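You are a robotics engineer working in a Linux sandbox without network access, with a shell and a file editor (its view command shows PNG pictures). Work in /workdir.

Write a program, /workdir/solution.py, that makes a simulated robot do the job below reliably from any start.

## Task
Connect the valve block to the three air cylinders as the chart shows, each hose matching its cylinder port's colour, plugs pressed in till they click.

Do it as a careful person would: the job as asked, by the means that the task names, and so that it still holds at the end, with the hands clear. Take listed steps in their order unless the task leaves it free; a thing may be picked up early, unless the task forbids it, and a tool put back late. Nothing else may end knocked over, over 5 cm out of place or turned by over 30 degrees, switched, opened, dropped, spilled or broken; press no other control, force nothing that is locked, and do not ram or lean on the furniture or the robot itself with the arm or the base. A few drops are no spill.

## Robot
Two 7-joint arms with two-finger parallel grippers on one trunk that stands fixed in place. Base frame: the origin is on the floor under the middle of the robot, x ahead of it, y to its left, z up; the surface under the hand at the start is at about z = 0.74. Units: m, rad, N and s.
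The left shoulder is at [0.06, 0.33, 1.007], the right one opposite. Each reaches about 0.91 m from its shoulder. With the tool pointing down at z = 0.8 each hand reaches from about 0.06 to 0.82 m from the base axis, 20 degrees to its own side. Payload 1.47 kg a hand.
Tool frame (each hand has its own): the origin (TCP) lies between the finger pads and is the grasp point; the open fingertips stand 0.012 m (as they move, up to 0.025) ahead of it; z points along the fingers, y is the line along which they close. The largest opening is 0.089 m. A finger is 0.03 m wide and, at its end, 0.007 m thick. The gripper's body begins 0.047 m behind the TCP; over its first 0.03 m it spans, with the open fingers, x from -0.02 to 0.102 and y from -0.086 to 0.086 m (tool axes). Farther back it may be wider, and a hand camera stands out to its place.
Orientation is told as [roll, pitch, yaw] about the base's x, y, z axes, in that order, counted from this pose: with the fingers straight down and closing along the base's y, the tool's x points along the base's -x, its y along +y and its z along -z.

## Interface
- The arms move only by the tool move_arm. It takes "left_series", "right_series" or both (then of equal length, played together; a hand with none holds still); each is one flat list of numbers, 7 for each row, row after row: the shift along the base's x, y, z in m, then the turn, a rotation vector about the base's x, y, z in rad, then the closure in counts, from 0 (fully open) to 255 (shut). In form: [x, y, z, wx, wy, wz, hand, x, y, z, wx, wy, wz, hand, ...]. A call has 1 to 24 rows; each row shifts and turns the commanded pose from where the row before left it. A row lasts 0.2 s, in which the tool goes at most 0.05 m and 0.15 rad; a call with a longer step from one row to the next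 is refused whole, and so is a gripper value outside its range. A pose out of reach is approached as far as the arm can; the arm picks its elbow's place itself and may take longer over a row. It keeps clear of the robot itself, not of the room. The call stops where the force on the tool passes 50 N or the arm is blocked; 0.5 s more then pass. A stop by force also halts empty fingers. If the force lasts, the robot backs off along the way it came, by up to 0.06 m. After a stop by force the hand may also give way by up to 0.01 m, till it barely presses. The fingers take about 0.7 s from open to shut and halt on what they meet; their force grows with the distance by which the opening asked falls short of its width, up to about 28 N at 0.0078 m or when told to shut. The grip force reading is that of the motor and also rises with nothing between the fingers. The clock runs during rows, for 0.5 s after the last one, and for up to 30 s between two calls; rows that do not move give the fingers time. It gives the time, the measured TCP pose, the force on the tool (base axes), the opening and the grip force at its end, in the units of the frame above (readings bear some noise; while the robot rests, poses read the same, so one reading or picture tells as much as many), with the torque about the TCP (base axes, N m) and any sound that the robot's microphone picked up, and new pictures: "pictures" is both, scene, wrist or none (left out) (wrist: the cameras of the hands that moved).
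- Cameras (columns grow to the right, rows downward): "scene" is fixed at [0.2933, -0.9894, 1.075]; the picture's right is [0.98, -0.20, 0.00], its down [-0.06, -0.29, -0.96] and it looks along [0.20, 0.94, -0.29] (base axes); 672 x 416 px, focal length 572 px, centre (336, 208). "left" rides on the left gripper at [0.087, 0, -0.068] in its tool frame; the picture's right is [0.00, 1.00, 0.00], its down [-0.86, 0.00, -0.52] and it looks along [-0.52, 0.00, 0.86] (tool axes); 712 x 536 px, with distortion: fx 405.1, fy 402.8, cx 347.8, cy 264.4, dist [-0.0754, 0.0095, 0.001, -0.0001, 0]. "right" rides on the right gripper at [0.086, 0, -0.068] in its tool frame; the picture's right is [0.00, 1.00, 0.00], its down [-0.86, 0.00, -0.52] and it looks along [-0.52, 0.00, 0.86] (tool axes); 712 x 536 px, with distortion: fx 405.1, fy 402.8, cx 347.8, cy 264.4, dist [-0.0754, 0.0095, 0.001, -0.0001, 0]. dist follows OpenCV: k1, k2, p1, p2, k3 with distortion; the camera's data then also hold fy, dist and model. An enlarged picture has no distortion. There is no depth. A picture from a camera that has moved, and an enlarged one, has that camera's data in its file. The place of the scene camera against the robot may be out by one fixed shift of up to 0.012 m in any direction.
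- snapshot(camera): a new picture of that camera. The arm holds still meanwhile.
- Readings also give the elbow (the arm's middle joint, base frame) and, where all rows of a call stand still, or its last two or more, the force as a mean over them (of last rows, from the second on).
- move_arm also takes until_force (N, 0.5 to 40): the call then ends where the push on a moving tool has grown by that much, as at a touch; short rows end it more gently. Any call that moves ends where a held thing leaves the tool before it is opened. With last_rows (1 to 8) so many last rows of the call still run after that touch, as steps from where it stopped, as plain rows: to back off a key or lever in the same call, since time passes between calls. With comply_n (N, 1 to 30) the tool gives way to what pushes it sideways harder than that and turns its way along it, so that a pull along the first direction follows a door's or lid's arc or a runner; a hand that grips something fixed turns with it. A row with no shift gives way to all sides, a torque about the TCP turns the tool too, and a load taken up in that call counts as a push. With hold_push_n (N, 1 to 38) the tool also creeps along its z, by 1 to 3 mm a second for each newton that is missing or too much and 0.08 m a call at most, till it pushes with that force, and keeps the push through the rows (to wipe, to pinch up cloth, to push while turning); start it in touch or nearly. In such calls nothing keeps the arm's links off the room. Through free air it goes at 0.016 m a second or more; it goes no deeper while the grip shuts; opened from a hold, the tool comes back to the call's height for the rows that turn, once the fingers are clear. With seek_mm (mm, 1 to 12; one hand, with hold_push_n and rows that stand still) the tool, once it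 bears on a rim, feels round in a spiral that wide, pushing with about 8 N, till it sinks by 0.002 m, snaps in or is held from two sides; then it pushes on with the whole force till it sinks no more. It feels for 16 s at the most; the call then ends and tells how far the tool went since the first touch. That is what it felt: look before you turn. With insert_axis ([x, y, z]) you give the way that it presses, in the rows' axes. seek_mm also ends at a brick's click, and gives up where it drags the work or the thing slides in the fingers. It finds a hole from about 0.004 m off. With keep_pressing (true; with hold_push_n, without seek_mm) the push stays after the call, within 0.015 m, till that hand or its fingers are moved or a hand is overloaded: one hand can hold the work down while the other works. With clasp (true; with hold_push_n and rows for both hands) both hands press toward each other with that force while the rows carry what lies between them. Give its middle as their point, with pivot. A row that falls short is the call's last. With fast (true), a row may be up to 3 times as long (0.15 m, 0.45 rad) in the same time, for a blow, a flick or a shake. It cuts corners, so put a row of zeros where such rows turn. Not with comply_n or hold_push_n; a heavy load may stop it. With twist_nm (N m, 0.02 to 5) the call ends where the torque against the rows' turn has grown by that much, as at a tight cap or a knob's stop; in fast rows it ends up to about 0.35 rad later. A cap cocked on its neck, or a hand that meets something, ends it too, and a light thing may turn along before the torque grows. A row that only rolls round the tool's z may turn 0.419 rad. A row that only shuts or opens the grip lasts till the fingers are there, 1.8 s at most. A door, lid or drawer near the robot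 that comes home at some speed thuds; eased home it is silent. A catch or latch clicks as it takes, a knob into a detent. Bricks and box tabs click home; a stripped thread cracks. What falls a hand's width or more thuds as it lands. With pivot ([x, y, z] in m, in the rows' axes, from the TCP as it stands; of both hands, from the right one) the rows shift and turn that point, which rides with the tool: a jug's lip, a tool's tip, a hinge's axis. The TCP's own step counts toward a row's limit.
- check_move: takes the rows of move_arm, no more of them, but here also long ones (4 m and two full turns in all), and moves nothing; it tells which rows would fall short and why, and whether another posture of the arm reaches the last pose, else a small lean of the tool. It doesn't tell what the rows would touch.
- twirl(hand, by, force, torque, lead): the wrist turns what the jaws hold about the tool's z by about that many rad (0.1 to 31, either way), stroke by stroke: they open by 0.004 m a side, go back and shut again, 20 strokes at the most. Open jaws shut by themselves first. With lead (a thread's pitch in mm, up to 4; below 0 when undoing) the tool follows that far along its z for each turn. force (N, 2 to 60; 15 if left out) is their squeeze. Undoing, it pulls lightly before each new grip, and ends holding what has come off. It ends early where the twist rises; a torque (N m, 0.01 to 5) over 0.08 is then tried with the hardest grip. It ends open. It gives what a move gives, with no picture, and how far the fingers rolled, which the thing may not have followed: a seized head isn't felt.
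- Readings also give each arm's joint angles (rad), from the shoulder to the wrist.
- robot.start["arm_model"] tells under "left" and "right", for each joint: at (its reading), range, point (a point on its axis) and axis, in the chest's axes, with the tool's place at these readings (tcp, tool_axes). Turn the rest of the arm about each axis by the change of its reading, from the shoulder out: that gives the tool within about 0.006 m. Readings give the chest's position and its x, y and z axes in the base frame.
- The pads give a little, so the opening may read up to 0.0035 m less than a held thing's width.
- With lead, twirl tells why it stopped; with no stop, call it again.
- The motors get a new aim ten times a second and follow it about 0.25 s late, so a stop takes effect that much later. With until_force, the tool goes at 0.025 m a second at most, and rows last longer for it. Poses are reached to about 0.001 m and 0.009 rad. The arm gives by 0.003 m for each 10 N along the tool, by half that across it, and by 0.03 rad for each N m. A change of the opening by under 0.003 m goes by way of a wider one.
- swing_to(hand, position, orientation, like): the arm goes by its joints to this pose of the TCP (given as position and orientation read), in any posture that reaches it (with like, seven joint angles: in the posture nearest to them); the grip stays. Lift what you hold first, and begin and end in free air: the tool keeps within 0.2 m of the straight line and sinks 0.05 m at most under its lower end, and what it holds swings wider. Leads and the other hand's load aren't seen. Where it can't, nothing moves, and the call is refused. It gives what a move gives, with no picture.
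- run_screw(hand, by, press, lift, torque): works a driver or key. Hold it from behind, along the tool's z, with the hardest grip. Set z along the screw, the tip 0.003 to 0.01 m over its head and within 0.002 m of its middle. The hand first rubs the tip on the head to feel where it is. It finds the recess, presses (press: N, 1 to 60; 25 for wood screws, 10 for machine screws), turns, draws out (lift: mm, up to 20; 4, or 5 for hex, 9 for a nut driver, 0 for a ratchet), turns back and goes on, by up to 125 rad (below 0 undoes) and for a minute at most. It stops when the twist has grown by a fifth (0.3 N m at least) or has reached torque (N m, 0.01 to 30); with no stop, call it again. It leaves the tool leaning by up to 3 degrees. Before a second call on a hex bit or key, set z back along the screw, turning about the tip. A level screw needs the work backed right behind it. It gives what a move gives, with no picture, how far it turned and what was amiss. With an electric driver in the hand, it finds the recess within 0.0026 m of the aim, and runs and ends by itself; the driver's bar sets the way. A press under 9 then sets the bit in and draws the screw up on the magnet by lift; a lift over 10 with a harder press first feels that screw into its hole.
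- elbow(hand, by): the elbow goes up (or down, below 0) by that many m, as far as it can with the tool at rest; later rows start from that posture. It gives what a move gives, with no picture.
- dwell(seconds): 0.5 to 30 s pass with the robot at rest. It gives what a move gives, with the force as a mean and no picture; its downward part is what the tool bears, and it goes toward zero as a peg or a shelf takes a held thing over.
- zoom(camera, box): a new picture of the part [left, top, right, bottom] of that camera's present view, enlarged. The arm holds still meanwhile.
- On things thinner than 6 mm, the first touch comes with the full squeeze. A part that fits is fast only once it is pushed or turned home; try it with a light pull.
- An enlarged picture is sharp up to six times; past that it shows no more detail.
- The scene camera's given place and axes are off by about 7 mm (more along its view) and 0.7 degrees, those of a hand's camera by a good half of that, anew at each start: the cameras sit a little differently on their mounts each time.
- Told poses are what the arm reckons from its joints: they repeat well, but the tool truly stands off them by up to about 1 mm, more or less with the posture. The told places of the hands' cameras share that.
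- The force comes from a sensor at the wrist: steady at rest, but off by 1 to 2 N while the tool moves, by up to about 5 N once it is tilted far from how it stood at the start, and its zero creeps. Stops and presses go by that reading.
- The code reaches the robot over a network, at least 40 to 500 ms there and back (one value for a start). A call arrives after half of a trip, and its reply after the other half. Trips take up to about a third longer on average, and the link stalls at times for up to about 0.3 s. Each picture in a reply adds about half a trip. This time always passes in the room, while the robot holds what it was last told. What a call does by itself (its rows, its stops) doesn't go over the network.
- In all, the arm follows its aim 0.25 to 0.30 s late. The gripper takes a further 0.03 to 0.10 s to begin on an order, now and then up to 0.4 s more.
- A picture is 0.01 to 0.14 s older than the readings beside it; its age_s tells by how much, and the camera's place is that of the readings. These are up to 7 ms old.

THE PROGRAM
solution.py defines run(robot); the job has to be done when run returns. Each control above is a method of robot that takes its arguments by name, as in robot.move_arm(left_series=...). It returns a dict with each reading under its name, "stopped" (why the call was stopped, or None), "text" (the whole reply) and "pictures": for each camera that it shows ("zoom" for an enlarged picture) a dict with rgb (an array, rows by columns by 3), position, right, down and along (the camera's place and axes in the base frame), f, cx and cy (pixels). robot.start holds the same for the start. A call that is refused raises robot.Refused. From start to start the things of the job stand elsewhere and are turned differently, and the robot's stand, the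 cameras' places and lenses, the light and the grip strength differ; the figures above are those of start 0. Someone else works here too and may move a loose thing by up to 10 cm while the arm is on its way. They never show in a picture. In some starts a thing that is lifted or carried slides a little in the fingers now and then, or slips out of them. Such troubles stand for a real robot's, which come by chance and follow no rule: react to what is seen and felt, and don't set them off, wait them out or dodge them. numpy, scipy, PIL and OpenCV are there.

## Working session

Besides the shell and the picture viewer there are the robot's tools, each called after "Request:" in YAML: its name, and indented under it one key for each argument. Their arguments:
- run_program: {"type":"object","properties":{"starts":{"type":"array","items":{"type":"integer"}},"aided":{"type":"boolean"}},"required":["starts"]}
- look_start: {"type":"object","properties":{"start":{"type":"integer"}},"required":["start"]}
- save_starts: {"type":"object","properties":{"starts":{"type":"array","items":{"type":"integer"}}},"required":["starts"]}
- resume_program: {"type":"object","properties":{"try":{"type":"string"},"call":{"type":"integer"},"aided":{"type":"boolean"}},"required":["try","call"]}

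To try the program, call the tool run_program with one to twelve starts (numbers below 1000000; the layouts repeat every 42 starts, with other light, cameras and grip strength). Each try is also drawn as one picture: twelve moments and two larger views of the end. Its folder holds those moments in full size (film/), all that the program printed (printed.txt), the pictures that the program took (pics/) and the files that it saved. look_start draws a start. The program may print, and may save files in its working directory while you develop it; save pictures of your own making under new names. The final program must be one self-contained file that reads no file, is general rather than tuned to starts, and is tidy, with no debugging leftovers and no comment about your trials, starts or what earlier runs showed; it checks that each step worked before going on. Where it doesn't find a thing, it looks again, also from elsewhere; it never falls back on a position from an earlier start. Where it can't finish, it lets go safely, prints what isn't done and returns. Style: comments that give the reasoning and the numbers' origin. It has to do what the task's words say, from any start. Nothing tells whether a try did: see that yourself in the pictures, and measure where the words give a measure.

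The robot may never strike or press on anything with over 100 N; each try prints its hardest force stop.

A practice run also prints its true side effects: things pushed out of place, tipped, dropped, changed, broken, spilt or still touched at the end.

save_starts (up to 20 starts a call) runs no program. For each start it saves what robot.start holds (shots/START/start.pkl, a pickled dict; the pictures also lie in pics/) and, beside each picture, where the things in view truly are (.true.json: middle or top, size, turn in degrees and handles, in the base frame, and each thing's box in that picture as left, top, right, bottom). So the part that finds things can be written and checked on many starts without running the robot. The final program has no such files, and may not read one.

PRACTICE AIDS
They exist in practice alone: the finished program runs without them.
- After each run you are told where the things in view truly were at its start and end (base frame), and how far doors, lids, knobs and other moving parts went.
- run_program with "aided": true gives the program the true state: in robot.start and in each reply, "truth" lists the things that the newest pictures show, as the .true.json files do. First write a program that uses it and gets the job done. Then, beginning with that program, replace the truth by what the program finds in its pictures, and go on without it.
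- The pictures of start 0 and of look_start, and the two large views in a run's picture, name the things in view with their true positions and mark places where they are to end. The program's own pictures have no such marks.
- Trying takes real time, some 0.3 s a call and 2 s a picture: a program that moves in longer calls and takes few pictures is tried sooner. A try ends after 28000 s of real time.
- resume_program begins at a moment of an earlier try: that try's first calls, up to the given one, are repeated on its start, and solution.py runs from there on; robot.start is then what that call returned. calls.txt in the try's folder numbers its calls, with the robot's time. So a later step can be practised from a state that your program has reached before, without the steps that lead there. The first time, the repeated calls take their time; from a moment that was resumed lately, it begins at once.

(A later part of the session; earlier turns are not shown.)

```bash
cd /workdir/dev; cat p/a_head.py p/c_room.py p/d_arm.py
```

```text
"""Connect the valve block to the three air cylinders as the chart shows."""
import collections
import itertools
import re

import cv2
import numpy as np
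from scipy import ndimage
from scipy.optimize import least_squares
from scipy.spatial.transform import Rotation

X, Y, Z = np.eye(3)
DOWN = np.diag([-1.0, 1.0, -1.0])   # the tool's axes at orientation [0, 0, 0]
COLOURS, OPPOSITE = ("red", "blue"), {"red": "blue", "blue": "red"}
NO_SPHERES = np.zeros((0, 4))       # spheres are rows of middle and radius

# Sizes in m, measured by triangulation in the hand cameras' pictures.
TABLE = 0.74                        # from the task
PORT_Z = TABLE + 0.040              # the tops of the valve block and of the cylinders
HOLE_R, RING_R = 0.004, 0.01375     # a port's hole, the coloured ring round a cylinder's port
PIN_R, PIN_L = 0.0035, 0.014        # a plug, from its tip backward: brass pin,
BARREL_R, BARREL_L = 0.007, 0.028   # coloured barrel
SLEEVE_L = 0.008                    # and black sleeve
HOSE_R, HOSE_L = 0.00225, 0.40       # the hose between two sleeves

# The ports in the fixture's frame: origin in the middle of the valve block's row of holes,
# x toward the cylinders, y to the left. Valve ports and cylinders are counted from the left.
PORTS = {("valve", k): (0.0, 0.105 - 0.042 * k) for k in range(6)}
PORTS.update({(colour, k): (x, 0.095 - 0.095 * k)
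              for colour, x in (("blue", 0.092), ("red", 0.172)) for k in range(3)})


class Trouble(Exception):
    """A step did not work; the caller looks again and tries anew."""


class Refusal(Trouble):
    """A move was not made because there is no way for it."""


def unit(v):
    v = np.asarray(v, float)
    return v / np.maximum(np.linalg.norm(v, axis=-1, keepdims=True), 1e-12)


def norm(v):
    return np.linalg.norm(v, axis=-1)


def turn(vector):
    """The rotation matrix of a rotation vector."""
    return cv2.Rodrigues(np.asarray(vector, float))[0]


def about(axis, degrees):
    return turn(np.asarray(axis, float) * np.radians(degrees))


def turn_between(first, second):
    """The rotation vector that turns the first set of axes into the second."""
    return Rotation.from_matrix(second @ first.T).as_rotvec()


def leaning(azimuth, lean):
    """Tool axes: fingers leaning from straight down toward the azimuth, camera on that side."""
    return about(Z, azimuth) @ about(Y, -lean) @ about(Z, 180) @ DOWN


def corrected(pose, screws, zeros):
    """Where a pose on an arm's last link truly is if the joints' zeros are off by that much."""
    spin, shift = (zeros @ screws).reshape(2, 3)
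    return pose[0] + np.cross(spin, pose[0]) + shift, turn(spin) @ pose[1]


# ---------------------------------------------------------------- what the hands may not hit

def hand_boxes(width):
    """The hand as boxes (low corner, high corner) in the tool frame, at a small opening.

    The fingers come first. Their sizes are the task's; the rest was measured in pictures of
    one hand taken by the other."""
    w = width / 2
    finger = [(-.015, .015, w, w + .007, -.017, .025),          # pad
              (-.008, .008, w, w + .0135, -.020, .016),         # its backing
              (-.015, .015, w, w + .020, -.050, -.016),         # links
              (-.007, .007, w, w + .051, -.075, -.035)]         # knuckle
    boxes = [b for f in finger for b in (f, f[:2] + (-f[3], -f[2]) + f[4:])]
    boxes += [(-.030, .030, -.052, .052, -.100, -.047),         # body
              (-.037, .037, -.052, .052, -.190, -.100),
              (-.056, -.030, -.016, .016, -.122, -.082),        # block on its back
              (.072, .107, -.013, .013, -.101, -.066),          # camera
              (.035, .080, -.006, .006, -.130, -.087)]          # and its stalk
    return np.array(boxes).reshape(-1, 3, 2).transpose(0, 2, 1)


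def hand_points(width):
    """Points along the edges of the hand's boxes."""
    points = []
    for low, high in hand_boxes(width):
        counts = np.ceil((high - low) / 0.012).astype(int)
        index = np.indices(counts + 1).reshape(3, -1).T
        on_edge = ((index == 0) | (index == counts)).sum(1) >= 2
        points.append(low + index[on_edge] / counts * (high - low))
    return np.concatenate(points)


def hand_gaps(pose, width, points):
    """Distances from points (rows) to the hand's boxes (columns), below 0 inside."""
    local = ((np.reshape(points, (-1, 3)) - pose[0]) @ pose[1])[:, None]
    boxes = hand_boxes(width)
    out = np.maximum(boxes[:, 0] - local, local - boxes[:, 1])
    return norm(np.maximum(out, 0)) + np.minimum(out.max(2), 0)


HAND_RADII = np.array([.03, .06, .055, .025])


def hand_spheres(position, axes):
    """The fingers, the body (twice) and the camera as spheres (HAND_RADII), for many poses."""
    middles = np.array([(0, 0, 0), (0, 0, -.07), (0, 0, -.13), (.087, 0, -.085)])
    return position[:, None] + middles @ axes.transpose(0, 2, 1)


def box_planes(low, high, origin, axes):
    """The outward normals and the offsets of a box's six faces."""
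    normals = np.concatenate([axes.T, -axes.T])
    return normals, normals @ origin + np.concatenate([high, -np.array(low)])


class Room:
    """The fixed things, each as a solid bounded by six planes."""

    def __init__(self):
        self.hoses = np.zeros((0, 3))       # points on the hoses that stand up from the table
        self.posts = np.zeros((0, 3))       # the tops of the plugs that stand in ports
        self.clear()

    def clear(self):
        self.normals, self.offsets = np.zeros((0, 6, 3)), np.zeros((0, 6))
        self.origin, self.axes, self.ports = np.zeros(3), np.eye(3), {}
        self.add_box((0.2, -2, 0), (2, 2, TABLE))

    def add(self, normals, offsets):
        self.normals = np.concatenate([self.normals, [normals]])
        self.offsets = np.concatenate([self.offsets, [offsets]])

    def add_box(self, low, high):
        self.add(*box_planes(low, high, self.origin, self.axes))

    def add_fixture(self, x, y, yaw):
        """Valve block, cylinders and what stands round the table, measured from the valve row."""
        self.origin, self.axes = np.array([x, y, 0.0]), turn(yaw * Z)
        self.ports = {key: self.place(x, y, PORT_Z) for key, (x, y) in PORTS.items()}
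        self.add_box((-.033, -.126, 0), (.024, .126, PORT_Z))
        self.add_box((-.058, -.112, 0), (0, .112, PORT_Z - .004))        # solenoids
        self.add_box((-.018, -.151, 0), (.010, .151, TABLE + .005))      # screw tabs
        for y in (-.095, 0, .095):
            self.add_box((.062, y - .024, 0), (.197, y + .024, PORT_Z + .001))
            self.add_box((.190, y - .010, 0), (.240, y + .010, PORT_Z - .010))   # piston rod
        self.add_box((.112, -.143, 0), (.146, .143, TABLE + .005))
        self.add_box((-2, .600, 0), (2, 2, 3))                           # walls
        self.add_box((.555, -2, 0), (2, 2, 3))
        self.add_box((-2, .535, 1.05), (2, 2, 3))        # a margin for the elbow's wide housing
        self.add_box((-.135, -2, 0), (2, -.720, 1.0))                    # things on the next table

    def add_chart(self, corner, axes, width, height):
        """The leaning board with all that is behind it; axes: along, up and out of its face."""
        along, up, out = axes.T
        back, top = -unit(out * [1, 1, 0]), corner + height * up
        normals = np.array([out, along, -along, Z, back, -back])
        points = [corner, corner + width * along, corner, top, top + 0.05 * back, corner]
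        self.add(normals, np.sum(normals * points, 1) + 0.005)

    def place(self, x, y, z):
        return self.origin + self.axes @ (x, y, z)

    def local(self, points):
        return (points - self.origin) @ self.axes

    def gaps(self, points):
        """Each point's distance from the nearest solid (a little short of it near edges)."""
        planes = np.reshape(points, (-1, 3)) @ self.normals.reshape(-1, 3).T - self.offsets.ravel()
        return planes.reshape(-1, len(self.normals), 6).max(2).min(1)

    def reach(self, eye, rays, hands=()):
        """How far each ray runs from the eye before it meets one of the hands, which are given
        as (pose, opening), or a solid other than the table."""
        solids = list(zip(self.normals[1:], self.offsets[1:]))
        for pose, width in hands:
            solids += [box_planes(low - 0.001, high + 0.001, *pose) for low, high in hand_boxes(width)]
        flat = rays.reshape(-1, 3).T.astype(np.float32)
        reach = np.full(flat.shape[1], 9, np.float32)
        for normals, offsets in solids:
            slope = normals.astype(np.float32) @ flat + np.float32(1e-9)
            meets = (offsets - normals @ eye).astype(np.float32)[:, None] / slope
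            enter = np.where(slope < 0, meets, -9).max(0)
            leave = np.where(slope > 0, meets, 9).min(0)
            reach = np.where((0 < enter) & (enter < leave), np.minimum(reach, enter), reach)
        return reach.reshape(rays.shape[:-1])

    def brushing(self, position, axes, middles):
        """For each of many poses, a cost per metre of way for brushing through standing hoses.

        These sway and are not always seen, so all the space that they may fill counts too."""
        spheres = np.concatenate([hand_spheres(position, axes), middles[:, -3:]], 1)
        radii = np.append(HAND_RADII, [.06, .05, .05])
        near = radii + 0.02 - norm(spheres[:, :, None] - self.hoses).min(2, initial=9)
        out = np.abs(self.local(spheres) - (.08, 0, .86)) - (.11, .19, .125)
        within = radii - norm(np.maximum(out, 0)) - np.minimum(out.max(2), 0)
        return 200 * np.maximum(near, 0).max(1) + 150 * np.maximum(within, 0).max(1) * any(self.posts.flat)


# ---------------------------------------------------------------- moving the arms

class Link:
    """The robot's controls, with the latest readings kept at hand."""

    def __init__(self, robot):
        self.robot, self.readings = robot, dict(robot.start)

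    def call(self, control, **arguments):
        try:
            reply = getattr(self.robot, control)(**arguments)
        except self.robot.Refused as refusal:
            raise Refusal(f"{control} was refused: {refusal}") from None
        self.readings.update(reply)
        return reply


class Arm:
    """One arm. Its postures are worked out and checked here, because long runs of rows let the
    elbow drift down toward the table."""

    # The weights keep the elbow up (joint 3) and the wrist unflipped (joints 5 and 7).
    POSTURE = np.array([0, 0, 1.0, 0, 0.25, 0, 0.1])
    LINK_RADII = np.array([0.075] * 4 + [0.06] * 3 + [0.05] * 2)
    CORNERS = np.array([corner for box in hand_boxes(0.03) for corner in itertools.product(*box.T)])
    # Where a hose can hang, in the tool frame: the fingers, the block on the hand's back, the camera.
    HOOKS = np.array([(0, 0, 0), (-.045, 0, -.122), (.085, 0, -.105)])

    def __init__(self, link, room, name):
        self.link, self.room, self.name = link, room, name
        self.side = 1 if name == "left" else -1
        start = link.robot.start
        model, chest = start["arm_model"][name], np.array(start["chest position"])
        self.at = np.array(model["at"])
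        self.low, self.high = np.array(model["range"]).T
        self.low[1] = -1.0                  # farther back the elbow would near the wall
        self.points, self.axes = np.array(model["point"]) + chest, unit(model["axis"])
        self.tool = np.array(model["tcp"]) + chest, np.array(model["tool_axes"]).T
        self.closure, self.snags = 0, 0
        self.camera, self.other = Camera(), None
        self.chance = np.random.default_rng(0)

    def reading(self, name):
        return np.array(self.link.readings[f"{self.name}_{name}"], float)

    def pose(self):
        angles = Rotation.from_euler("xyz", self.reading("orientation"))
        told = self.reading("position"), angles.as_matrix() @ DOWN
        return corrected(told, self.screws(self.joints()), self.camera.error[6:13])

    def screws(self, joints):
        """For each joint, how the last link turns and shifts per radian."""
        _, points, axes = self.forward(joints)
        return np.hstack([axes, np.cross(points, axes)])

    def joints(self):
        return self.reading("joint angles")

    def force(self):
        return self.reading("contact_force")

    def width(self):
        return float(self.reading("gripper_width"))

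    def forward(self, joints):
        """The tool's pose and each joint's point and axis at these angles."""
        spin, shift, points, axes = np.eye(3), np.zeros(3), [], []
        for point, axis, angle in zip(self.points, self.axes, joints - self.at):
            points.append(spin @ point + shift)
            axes.append(spin @ axis)
            step = turn(axes[-1] * angle)
            spin, shift = step @ spin, step @ (shift - points[-1]) + points[-1]
        return (spin @ self.tool[0] + shift, spin @ self.tool[1]), np.array(points), np.array(axes)

    def solve(self, pose, seed=None):
        """Joint angles for the pose by damped least squares, or None if it is out of reach."""
        wrist = pose[0] - 0.25 * pose[1][:, 2] - self.points[0]
        if norm(wrist) > 0.74:
            return None
        if seed is None:
            heading = np.arctan2(wrist[1], wrist[0]) * self.axes[0, 2]
            seed = np.array([heading, 0.3, 0, 1.9, 0, 0.5, 0])
        joints = seed
        for count in range(50):
            (position, axes), points, joint_axes = self.forward(joints)
            error = np.concatenate([pose[0] - position,
                                    0.3 * cv2.Rodrigues(pose[1] @ axes.T)[0].ravel()])
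            jacobian = np.vstack([np.cross(joint_axes, position - points).T, 0.3 * joint_axes.T])
            damping = max(1e-3 * 0.6 ** count, 1e-6)
            step = np.linalg.solve(jacobian.T @ jacobian + damping * np.diag(self.POSTURE + 0.5),
                                   jacobian.T @ error - damping * self.POSTURE * joints)
            size = np.abs(step).max()
            joints = np.clip(joints + step * min(1, 0.4 / max(size, 1e-9)),
                             self.low + 0.12, self.high - 0.12)
            if count > 10 and size < 5e-3:
                break
        return joints if norm(error) < 1e-3 else None

    def shapes(self, path):
        """For many postures at once: the tool's positions and axes, and the middles of spheres
        (LINK_RADII) that hold the arm from its elbow to the flange."""
        path = np.reshape(path, (-1, 7))
        spin, shift, points = np.eye(3)[None], np.zeros((1, 3)), []
        for point, axis, angles in zip(self.points, self.axes, (path - self.at).T):
            points.append(spin @ point + shift)
            spin = spin @ Rotation.from_rotvec(np.outer(angles, axis)).as_matrix()
            shift = points[-1] - spin @ point
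        position, axes = spin @ self.tool[0] + shift, spin @ self.tool[1]
        back = [position - behind * axes[..., 2] for behind in (0.24, 0.19)]
< truncated lines 322-347 >
....
        least = min(0.012, gaps[0] - 0.003, gaps[-1] - 0.003)
        lengths = np.append(0, norm(np.diff(position, axis=0)) + 0.002)
        cost = 100 * (gaps.min() < least) + lengths @ (1 + 200 * np.maximum(0.03 - gaps, 0))
        cost += 0.05 * sum(np.abs(b - a).max() + 1 for a, b in zip(path, path[1:]))
        cost += lengths @ self.room.brushing(position, axes, middles)
        # A swing may stray 0.2 m from the straight line and sink 0.05 m under its lower end.
        for leg in np.split(position, np.cumsum([len(leg) for leg in legs[:-1]], dtype=int)):
            astray = norm(leg[:, None] - np.linspace(leg[0], leg[-1], 20)).min(1).max()
            cost += 100 * (astray > 0.18 or leg[:, 2].min() < leg[[0, -1], 2].min() - 0.04)
        return cost + (lengths @ wish(position, axes) if wish else 0)

    def stops(self, corners, joints, pace):
        """Postures that lead the tool through the corners to these joint angles, or None.

        The tool turns as it would in a single swing: early with a pace under 1, else late."""
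        start, stops = self.joints(), []
        line = np.array([self.forward(start)[0][0], *corners, self.forward(joints)[0][0]])
        way = np.cumsum(norm(np.diff(line, axis=0)) + 0.01)
        for corner, share in zip(corners, (way / way[-1]) ** pace):
            seed = start + share * (joints - start)
            stops.append(self.solve((corner, self.forward(seed)[0][1]), seed))
            if stops[-1] is None:
                return None
        return stops + [joints]

    def route(self, joints, via, wish):
        """The postures on the way that costs least: straight, or with a corner near each end.

        The corners are drawn, up and back along the fingers, and the best ones varied."""
        start, chance = self.joints(), self.chance
        ends = self.forward(start)[0], self.forward(joints)[0]
        direct = norm(ends[1][0] - ends[0][0]) + 0.05 * np.abs(joints - start).max()
        least, best, corners = 100 if via else self.path_cost([start, joints], wish), [joints], None
        for count in range(200):
            if least < (1.3 * direct + 0.15 + 0.003 * count if count < 90 else 100):
                break
            if corners is not None and count > 30 and count % 3:
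                tried = corners + chance.normal(0, 0.02, (2, 3))
            else:
                tried = np.array([position + chance.uniform() * (
                    chance.uniform(0, 0.25) * Z - chance.uniform(0, 0.2) * axes[:, 2]
                    + chance.normal(0, 0.06, 3)) for position, axes in ends])
            stops = self.stops([tried[0], *via, tried[1]], joints, chance.lognormal(0, 0.5))
            cost = 999 if stops is None else self.path_cost([start, *stops], wish)
            if cost < least:
                least, best, corners = cost, stops, tried
        if least >= 100:
            raise Refusal(f"the {self.name} arm has no free way there")
        return best

    def travel(self, joints, via=(), wish=None):
        """Go to that posture, by way of the given points, if any.

        A swing stops only at 50 N, which can tear a hose off its plug. So a hand that holds
        a hose, or is near standing ones, feels its way by slow rows."""
        for stop in self.route(joints, via, wish):
            pieces = self.pieces(stop)
            felt = [self.holds() or self.room.brushing(*self.shapes(np.linspace(a, b, 5))).max() > 2
                    for a, b in zip(pieces, pieces[1:])]
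            for piece, now, then in zip(pieces[1:], felt, felt[1:] + [True]):
                # A hand that is caught again and again may pull harder: a plug leaves its port
                # at 9 N and can be put back.
                start, rest, limit = self.pose(), self.force(), min(7 + 4 * self.snags, 25)
                if now and not self.feel(piece, limit):
                    self.snags += 1
                    if not self.unhook(rest):
                        self.slide(*start, until_force=limit)
                    raise Trouble(f"the {self.name} hand is held back by a hose")
                if then and not now:
                    self.swing(piece)
        self.snags = 0

    def pieces(self, joints):
        """Postures from here to there, so close that the tool's way between them is straight."""
        start = self.joints()
        length = norm(np.diff(self.shapes(np.linspace(start, joints, 5))[0], axis=0)).sum()
        count = 2 + int(max(length / 0.15, np.abs(joints - start).max() / 0.7))
        return np.linspace(start, joints, count)

    def feel(self, joints, limit):
        """Go to a posture near by, unless the force grows by the limit; gives whether it got there.

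        In rows the robot places the elbow itself, so the forearm strays by up to 0.1 m for each
        radian, 0.25 m with the wrist nearly straight. The way is cut into parts that leave room
        for that, and the posture is put right in between."""
        path = np.linspace(self.joints(), joints, 7)
        stray = np.abs(path[0] - joints).max() * (0.25 if np.abs(path[:, 5]).min() < 0.35 else 0.1)
        room = max(self.link_gaps(self.shapes(path)[2]).min(), 0.02)
        for part in np.linspace(path[0], joints, 2 + int(stray / room))[1:]:
            if self.slide(*self.forward(part)[0], until_force=limit)["stopped"]:
                return False
            left, planned = self.link_gaps(self.shapes([self.joints(), part])[2])
            if np.abs(self.joints() - part).max() > 0.25 or left < min(planned - 0.006, 0.06):
                self.swing(part)
        return True

    def unhook(self, rest):
        """After a stop by force: slip the hand out of the loop of a connected hose, if that is
        what holds it. Rest is the force before the stop; gives whether the hand has moved on.

        Slackening the hose shows the line of its pull, and so the part of the hand that it hangs
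        on. That part is then turned toward the loop's ports and drawn away from them."""
        (position, axes), force, torque = self.pose(), self.force(), self.reading("ft_torque")
        slack = position + 0.025 * unit(force - rest)
        if norm(force - rest) < 2 or self.room.gaps(slack + self.CORNERS @ axes.T).min() < 0.003:
            return False
        self.slide(slack)
        pull, torque = force - self.force(), torque - self.reading("ft_torque")
        misses = norm(np.cross(self.HOOKS @ axes.T, pull) - torque) / max(norm(pull), 1e-3)
        hook = self.HOOKS[misses.argmin()]
        if norm(pull) < 1.5 or misses.min() > 0.03 or not hook.any():
            return False
        ports = position + axes @ hook + 0.17 * unit(pull)      # a taut loop is about that long
        start, least, best = self.joints(), 9, []
        for _ in range(600):
            spin = self.chance.normal(0, 0.5, 3) * self.chance.uniform(0.2, 1.3)
            turned = turn(spin) @ axes
            ideal = turned @ unit((-np.sign(hook[0]), 0, 0.2))
            way = unit(ideal + self.chance.normal(0, 0.4, 3))
            cost, path = np.arccos(way @ ideal) + 0.3 * norm(spin), [start]
            for distance in (0.13, 0.2, 0.26):
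                if cost < least and path[-1] is not None:
                    path.append(self.solve((ports + distance * way - turned @ hook, turned), path[-1]))
            if len(path) == 4 and path[-1] is not None:
                gaps = self.gaps(*self.shapes(np.linspace(path[:-1], path[1:], 12, axis=1)))
                if gaps.min() > min(gaps[0] - 0.002, 0.008):
                    least, best = cost, path[1:]
        for joints in best:
            if not all(self.feel(piece, 6) for piece in self.pieces(joints)[1:]):
                break
        return bool(best)

    def swing(self, joints, halvings=3):
        """The robot refuses some swings that turn the wrist far: these go in parts, or by rows."""
        pose = self.forward(joints)[0]
        position, axes = corrected(pose, self.screws(joints), -self.camera.error[6:13])
        angles = Rotation.from_matrix(axes @ DOWN).as_euler("xyz")
        try:
            reply = self.link.call("swing_to", hand=self.name, position=position.tolist(),
                                   orientation=angles.tolist(), like=joints.tolist())
        except Refusal:
            if halvings and np.abs(joints - self.joints()).max() > 0.3:
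                self.swing((self.joints() + joints) / 2, halvings - 1)
                return self.swing(joints, halvings - 1)
            reply = self.slide(*pose, until_force=8)
        if reply["stopped"] or norm(self.pose()[0] - pose[0]) > 0.01:
            raise Trouble(f"the {self.name} arm was stopped on its way")

    def rows(self, rows, **options):
        series = [float(v) for row in rows for v in (*row, self.closure)]
        return self.link.call("move_arm", **{f"{self.name}_series": series}, **options)

    def slide(self, position, axes=None, step=0.02, **options):
        """A short straight move by rows."""
        here, now = self.pose()
        change = np.concatenate([position - here, turn_between(now, now if axes is None else axes)])
        count = int(np.clip(np.ceil(max(norm(change[:3]) / step, norm(change[3:]) / 0.1)), 1, 24))
        return self.rows([change / count] * count, **options)

    def grip(self, width):
        """Open to that width (0.089 m over 255 counts, less steep near shut) or, with 0, shut."""
        self.closure = int(np.clip(round(255 - width / 0.00034), 0, 255))
        self.rows([np.zeros(6)])

    def holds(self):
        """Whether the shut fingers have something between them; a hose reads 0.003 m or more."""
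        return self.closure == 255 and self.width() > 0.0015

    def park(self, last_try=False):
        """Up and to the side, out of the other arm's way. If that fails, the other goes first."""
        pose = np.array([0.31, 0.33 * self.side, 1.10]), leaning(0, 0)
        try:
            if norm(self.pose()[0] - pose[0]) > 0.02:
                self.travel(self.solve(pose))
        except Trouble:
            if last_try or self.other.holds():
                raise
            self.other.park(last_try=True)
            self.park(last_try=True)

    def viewpoints(self, points, count, distances, lowest=45, known=0.0, blockers=NO_SPHERES):
        """Postures from which the camera places the points best.

        A view fixes a point across its line of sight, the better the nearer it is. Among drawn
        poses, at these distances and at least that many degrees above the points, the one is
        taken each time that shrinks the points' ellipsoids of doubt most."""
        poses, news = [], []
        hand = [(self.other.pose(), self.other.width())]
        for _ in range(500 if len(points) > 12 else 1200):
            target = points[self.chance.integers(len(points), size=4)].mean(0)
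            rise = np.degrees(np.arcsin(self.chance.uniform(np.sin(np.radians(lowest)), 1)))
            away = about(Z, self.chance.uniform(-180, 180)) @ about(Y, -rise) @ X
            eye = target + self.chance.uniform(*distances) * away
            pose = Camera.pose(eye, target, self.chance.uniform(-100, 100))
            if (self.room.gaps(pose[0]) < 0.05 or norm(pose[0] - self.points[0]) > 0.95
                    or pose[0][0] < 0.22 or self.side * pose[0][1] < -0.3):     # near the trunk
                continue
            rays, far = unit(points - eye), norm(points - eye)
            seen = Camera.shows(pose, points) & (self.room.reach(eye, rays, hand) > far - 0.005)
            offsets = blockers[:, :3] - eye
            along = np.clip(rays @ offsets.T, 0, far[:, None])
            seen &= (np.sum(offsets ** 2, 1) - 2 * along * (rays @ offsets.T) + along ** 2
                     > blockers[:, 3] ** 2).all(1)
            poses.append(pose)
            news.append((np.eye(3) - rays[:, None] * rays[:, :, None])
                        * (seen / far ** 2)[:, None, None])
        news, chosen, solved = np.array(news), [], {}
        known = known + np.eye(3) * 0.1 / np.mean(distances) ** 2 + np.zeros((len(points), 1, 1))
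        for _ in range(count if poses else 0):
            gains = (np.linalg.slogdet(known + news)[1] - np.linalg.slogdet(known)[1]).mean(1)
            here, options = chosen[-1] if chosen else self.joints(), []
            for index in np.argsort(-gains)[:(gains > 0).sum()]:
                if index not in solved:
                    solved[index] = self.free_posture(poses[index])
                if solved[index] is not None:
                    effort = np.abs(solved[index] - here).max() + self.POSTURE @ solved[index] ** 2
                    options.append((np.log(gains[index]) - 0.07 * effort, index))
                if len(options) == 10:
                    break
            if not options:
                break
            index = max(options)[1]
            chosen.append(solved[index])
            known, news[index] = known + news[index], 0
        return chosen

    def free_posture(self, pose, brushing=False):
        """Joint angles for the pose if they leave 0.03 m of room all round, else None."""
        joints = self.solve(pose)
        if joints is None:
            return None
        shapes = self.shapes(joints)
        free = self.gaps(*shapes)[0] > 0.03 and (brushing or not self.room.brushing(*shapes)[0])
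        return joints if free else None

    def tour(self, viewpoints, point=None, radius=None):
        """Pictures from the viewpoints, the nearest first; enlarged round a point, if given."""
        views, viewpoints = [], list(viewpoints)
        while viewpoints:
            viewpoints.sort(key=lambda stop: -np.abs(stop - self.joints()).max())
            try:
                self.travel(viewpoints.pop())
            except Trouble:
                continue                    # the other viewpoints may do
            views.append(self.close_up(point, radius) if radius else self.picture())
        return views

    def view(self, picture):
        hands = [(arm.pose(), arm.width()) for arm in (self, self.other)]
        view = View(picture, self.camera, self.pose()[1], self.screws(self.joints()), hands)
        return view.shade(self.room)

    def picture(self):
        return self.view(self.link.call("snapshot", camera=self.name)["pictures"][self.name])

    def close_up(self, point, radius):
        """An enlarged picture of what lies within that radius of the point."""
        lens = self.link.robot.start["pictures"][self.name]
        right, down, depth = Camera.slopes(self.pose(), point)
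        half = np.clip(lens["f"] * radius / depth, 45, 260) * np.array([4 / 3, 1])
        middle = np.array([lens["cx"], lens["cy"]]) + lens["f"] * np.array([right, down])
        middle = np.clip(middle, half, lens["rgb"].shape[1::-1] - half)
        box = [int(v) for v in (*(middle - half), *(middle + half))]
        return self.view(self.link.call("zoom", camera=self.name, box=box)["pictures"]["zoom"])
```

```bash
cd /workdir/dev; sed -n '/def shapes/,/def stops/p' p/d_arm.py; cat p/g_plan.py
```

```text
    def shapes(self, path):
        """For many postures at once: the tool's positions and axes, and the middles of spheres
        (LINK_RADII) that hold the arm from its elbow to the flange."""
        path = np.reshape(path, (-1, 7))
        spin, shift, points = np.eye(3)[None], np.zeros((1, 3)), []
        for point, axis, angles in zip(self.points, self.axes, (path - self.at).T):
            points.append(spin @ point + shift)
            spin = spin @ Rotation.from_rotvec(np.outer(angles, axis)).as_matrix()
            shift = points[-1] - spin @ point
        position, axes = spin @ self.tool[0] + shift, spin @ self.tool[1]
        back = [position - behind * axes[..., 2] for behind in (0.24, 0.19)]
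        return position, axes, np.stack([*np.linspace(points[3], points[4], 7), *back], 1)

    def link_gaps(self, middles):
        """The room left between the links and the fixed things, for each posture."""
        return (self.room.gaps(middles).reshape(len(middles), -1) - self.LINK_RADII).min(1)

    def gaps(self, position, axes, middles):
        """The room left between this arm and the fixed things or the other arm."""
        hand = position[:, None] + self.CORNERS @ axes.transpose(0, 2, 1)
        fixed = np.minimum(self.room.gaps(hand).reshape(len(hand), -1).min(1),
                           self.link_gaps(middles))
        posts = norm(hand_spheres(position, axes)[:, :, None] - self.room.posts).min(2, initial=9)
        fixed = np.minimum(fixed, (posts - HAND_RADII).min(1) - BARREL_R)
        other = self.other.shapes(self.other.joints())
        theirs = np.concatenate([other[2], hand_spheres(*other[:2])], 1)[0]
        mine = np.concatenate([middles, hand_spheres(position, axes)], 1)
        radii = np.append(self.LINK_RADII, HAND_RADII)
        apart = norm(mine[:, :, None] - theirs) - radii[:, None] - radii
        return np.minimum(fixed, apart.min((1, 2)) - 0.02)

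    def path_cost(self, path, wish):
        """What speaks against swinging through these postures; 100 or more forbids it."""
        legs = [np.linspace(a, b, 2 + int(np.abs(b - a).max() / 0.05)) for a, b in zip(path, path[1:])]
        position, axes, middles = self.shapes(np.concatenate(legs))
        gaps = self.gaps(position, axes, middles)
        # No nearer to anything than at the two ends, and in between 0.03 m off if possible.
        least = min(0.012, gaps[0] - 0.003, gaps[-1] - 0.003)
        lengths = np.append(0, norm(np.diff(position, axis=0)) + 0.002)
        cost = 100 * (gaps.min() < least) + lengths @ (1 + 200 * np.maximum(0.03 - gaps, 0))
        cost += 0.05 * sum(np.abs(b - a).max() + 1 for a, b in zip(path, path[1:]))
        cost += lengths @ self.room.brushing(position, axes, middles)
        # A swing may stray 0.2 m from the straight line and sink 0.05 m under its lower end.
        for leg in np.split(position, np.cumsum([len(leg) for leg in legs[:-1]], dtype=int)):
            astray = norm(leg[:, None] - np.linspace(leg[0], leg[-1], 20)).min(1).max()
            cost += 100 * (astray > 0.18 or leg[:, 2].min() < leg[[0, -1], 2].min() - 0.04)
        return cost + (lengths @ wish(position, axes) if wish else 0)

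    def stops(self, corners, joints, pace):


# ---------------------------------------------------------------- choosing grips and approaches

OPENING = 0.026                 # 6 mm of play on each side of a barrel
OUTLINE = hand_points(OPENING)
ANGLES = (56, 62, 68)           # between fingers and pin: with less the hand's body meets the hose,
#                                 with more it meets the fixture once the plug is upright
BEHIND = 0.0035                 # the pads keep off this much of the barrel, to let it go home
BITES = (0.009, 0.0072, 0.0056, 0.004)      # 0.0056 is the most that the table allows
HOSE_BITES = (0.008, 0.004, 0.002, 0.0005, -0.001)
HOVER = 0.02                    # height of the pin's tip over its port before the last descent
HOLDING, LATCH = 0.006, 0.009   # depths of the pin: the port holds it, it meets the latch
# Aims round a port, along and across the hand. The chamfer catches a pin from 1.3 mm off, and
# the camera that watches from the side is least sure across.
SEARCH = np.array([(0, 0, 0), (0, 2, 0), (0, -2, 0), (2, 0, 0), (-2, 0, 0), (0, 4, 0), (0, -4, 0)]) / 1000


def gripping(plug, angle, roll, behind, bite):
    """The tool's pose for a grip on the barrel.

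    The tool leans back over the hose so that its z makes the angle with the pin, and is rolled
    round the plug. The pads' leading corner lies that far behind the barrel's face, and their
    lowest corner reaches by the bite past the barrel's axis."""
    way = plug.way
    up = about(way, roll) @ unit(Z + 1e-3 * X - way * (way @ (Z + 1e-3 * X)))
    cos, sin = np.cos(np.radians(angle)), np.sin(np.radians(angle))
    x, z = -sin * way - cos * up, cos * way - sin * up
    corner = plug.at(PIN_L + behind) + (max(0.030 * cos, 0) - bite) * up
    return corner + 0.015 * x - 0.025 * z, np.array([x, np.cross(z, x), z]).T


def crowding(pose, width, spheres):
    """How deep (m) the hand stands in the spheres."""
    if not len(spheres):
        return 0.0
    return max(0.0, (spheres[:, 3] - hand_gaps(pose, width, spheres[:, :3]).min(1)).max())


def pinching(pose, spheres):
    """Whether any of the spheres lies between the pads' faces, and might be taken along."""
    local = np.abs((spheres[:, :3] - pose[0]) @ pose[1] - (0, 0, 0.004)) - (.015, OPENING / 2, .021)
    return (spheres[:, 3] - local.max(1)).max(initial=0) > 0.001


def creeping(pose, points):
    """Whether any of the points lies over the hand, so that it would be hooked on the way up."""
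    lowered = points[:, None] - np.outer(np.arange(0.02, 0.16, 0.015), Z)
    return hand_gaps(pose, OPENING, lowered).min(initial=9) < 0


def grips(arm, plug, angles, behind, bites, solid, soft):
    """The free grips on a plug as (cost, pose, joints 0.05 m above it), the best first.

    Solid spheres (plugs) may not be met; soft ones (hoses) may be brushed at a cost.
    The angles come with their costs, the bites in order of preference; the last is a makeshift."""
    solid, soft = (s[norm(s[:, :3] - plug.tip) < 0.3] for s in (solid, soft))
    found = []
    for angle, roll in itertools.product(angles, range(-180, 180, 15)):
        options = []
        for rank, bite in enumerate(bites):
            pose = position, axes = gripping(plug, angle, roll, behind, bite)
            above = [position + height * Z for height in (0, 0.012, 0.025, 0.05)]
            if axes[2, 2] < -0.45 and not pinching(pose, solid) and all(
                    arm.room.gaps(point + OUTLINE @ axes.T).min() > 0.001
                    and crowding((point, axes), OPENING, solid) < 0.001 for point in above):
                near = soft[norm(soft[:, :3] - position) < 0.04]
                options.append((0.1 * rank + (bite == bites[-1]) + 2 * pinching(pose, soft)
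                                + 60 * crowding(pose, OPENING, soft)
                                + 200 * crowding(pose, OPENING, near), pose))
        if not options:
            continue
        cost, (position, axes) = min(options, key=lambda option: option[0])
        joints = arm.solve((position, axes))
        high = None if joints is None else arm.solve((position + 0.05 * Z, axes), joints)
        if high is not None and arm.link_gaps(arm.shapes([joints, high])[2]).min() > 0.005:
            cost += angles[angle] + abs(axes[2, 1]) + 1.5 * creeping((position, axes), arm.room.hoses)
            found.append((cost, (position, axes), high))
    return sorted(found, key=lambda grip: grip[0])


def in_hand(colour, angle, behind=BEHIND):
    """A plug in the tool frame, as the usual grip at that angle holds it."""
    plug = Plug(colour, np.zeros(3), X)
    return plug.seen_from(gripping(plug, angle, 0, behind, 0.0056))


def centred(held):
    """A held plug moved into the middle plane between the pads, as closing them does."""
    return Plug(held.colour, held.tip * (1, 0, 1), held.way * (1, 0, 1))


def upright(held, tip, azimuth):
    """The tool's pose that stands the held plug upright with its tip there."""
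    axes = leaning(azimuth, np.degrees(np.arctan2(-held.way[0], held.way[2])))
    return tip - axes @ held.tip, axes


def entries(arm, held, key, solid, soft, azimuths=range(-90, 91, 10), depth=PIN_L):
    """The free ways into a port as (cost, azimuth, joints at the outer point), the best first.

    The hand comes in like a spear from the outer point, so that it parts standing hoses
    and can leave the same way."""
    port, found = arm.room.ports[key], []
    for azimuth in azimuths:
        back = -about(Z, azimuth) @ X
        outer = port + HOVER * Z + (0.05 if key[0] == "valve" else 0.11) * (back + 0.4 * Z)
        tips = [port - depth * Z, port + HOVER * Z, (port + HOVER * Z + outer) / 2, outer]
        poses = [upright(held, tip, azimuth) for tip in tips]
        pins = np.linspace(tips[1], outer, 12)
        body = OUTLINE[OUTLINE[:, 2] < -0.02]
        gap = arm.room.gaps(poses[0][0] + body @ poses[0][1].T).min()
        if len(solid):
            gap = min(gap, (norm(pins[:, None] - solid[:, :3]) - solid[:, 3]).min() - BARREL_R,
                      *((hand_gaps(pose, OPENING, solid[:, :3]).min(1) - solid[:, 3]).min()
                        for pose in poses))
        low = arm.solve(poses[0]) if gap > 0.002 else None
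        joints = None if low is None else arm.solve(poses[-1], low)
        if joints is None or np.abs(joints - low).max() > 0.9:
            continue
        if arm.link_gaps(arm.shapes([low, joints])[2]).min() < 0.005:
            continue
        brushed = sum((hand_gaps(pose, OPENING, soft[:, :3]).min(1) < 0.008).sum() for pose in poses)
        wanted = -arm.side * (10 if key[0] == "valve" else 40)
        cost = 150 * max(0.012 - gap, 0) + 0.02 * brushed + abs(azimuth - wanted) / 100
        cost += 0.3 * np.abs(joints - low).max() + 0.5 * abs(low[2])
        found.append((cost, azimuth, joints))
    return sorted(found, key=lambda entry: entry[0])


def level(held, goal):
    """The tool's pose that lays the held plug like the goal, fingers as steep as they can be."""
    def frame(way, down):
        side = unit(np.cross(way, down))
        return np.array([way, side, np.cross(way, side)]).T

    axes = frame(goal.way, -Z) @ frame(held.way, Z).T
    position = goal.tip - axes @ held.tip
    lowest = (position + OUTLINE @ axes.T)[:, 2].min()
    return position + max(TABLE + 0.002 - lowest, 0) * Z, axes


def resting_places(arm, colour, reach, anchor, others):
    """Places for a plug on the arm's side of the table where it can take it up again, the best
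    first. The hose is held at that reach behind the plug's tip; the anchor is the port that
    holds its other end, if any; others are spheres to keep away from."""
    room, places = arm.room, []
    for _ in range(1000):
        tip = room.place(arm.chance.uniform(-0.04, 0.18), arm.side * arm.chance.uniform(0.17, 0.48),
                         TABLE + BARREL_R)
        if anchor is None:
            twist = arm.chance.uniform(-110, 110)
            way, cost = about(Z, twist) @ -X, abs(twist) / 80
        else:
            # A hose lies slack, and stays put, if its plug points away at about 0.27 m.
            out, twist = (tip - anchor) * (1, 1, 0), arm.chance.uniform(-50, 50)
            way, cost = about(Z, twist) @ unit(out), ((norm(out) - 0.27) / 0.05) ** 2 + abs(twist) / 60
        plug = Plug(colour, tip, way)
        line = plug.at(np.array([0, 0.02, 0.04, 0.07, 0.11, max(reach, 0.11)])) + 0.02 * Z
        free = min(norm(line[:3, None] - others[:, :3]).min(initial=9), 0.06)
        clear = min(room.gaps(line + 0.01 * Z).min(), 0.035)
        # A released plug springs aside, so the wrist should have 0.1 m of its reach to spare.
        stretch = norm(plug.at(max(reach, 0.17)) + 0.21 * Z - arm.points[0]) - 0.62
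        places.append((cost + 80 * (0.06 - free) + 200 * (0.035 - clear) + 40 * max(stretch, 0), plug))
    for _, plug in sorted(places, key=lambda place: place[0])[:250]:
        position, axes = gripping(plug, ANGLES[0], 0, BEHIND, 0.0056)
        if arm.free_posture((position + 0.04 * Z, axes), brushing=True) is not None:
            yield plug
```

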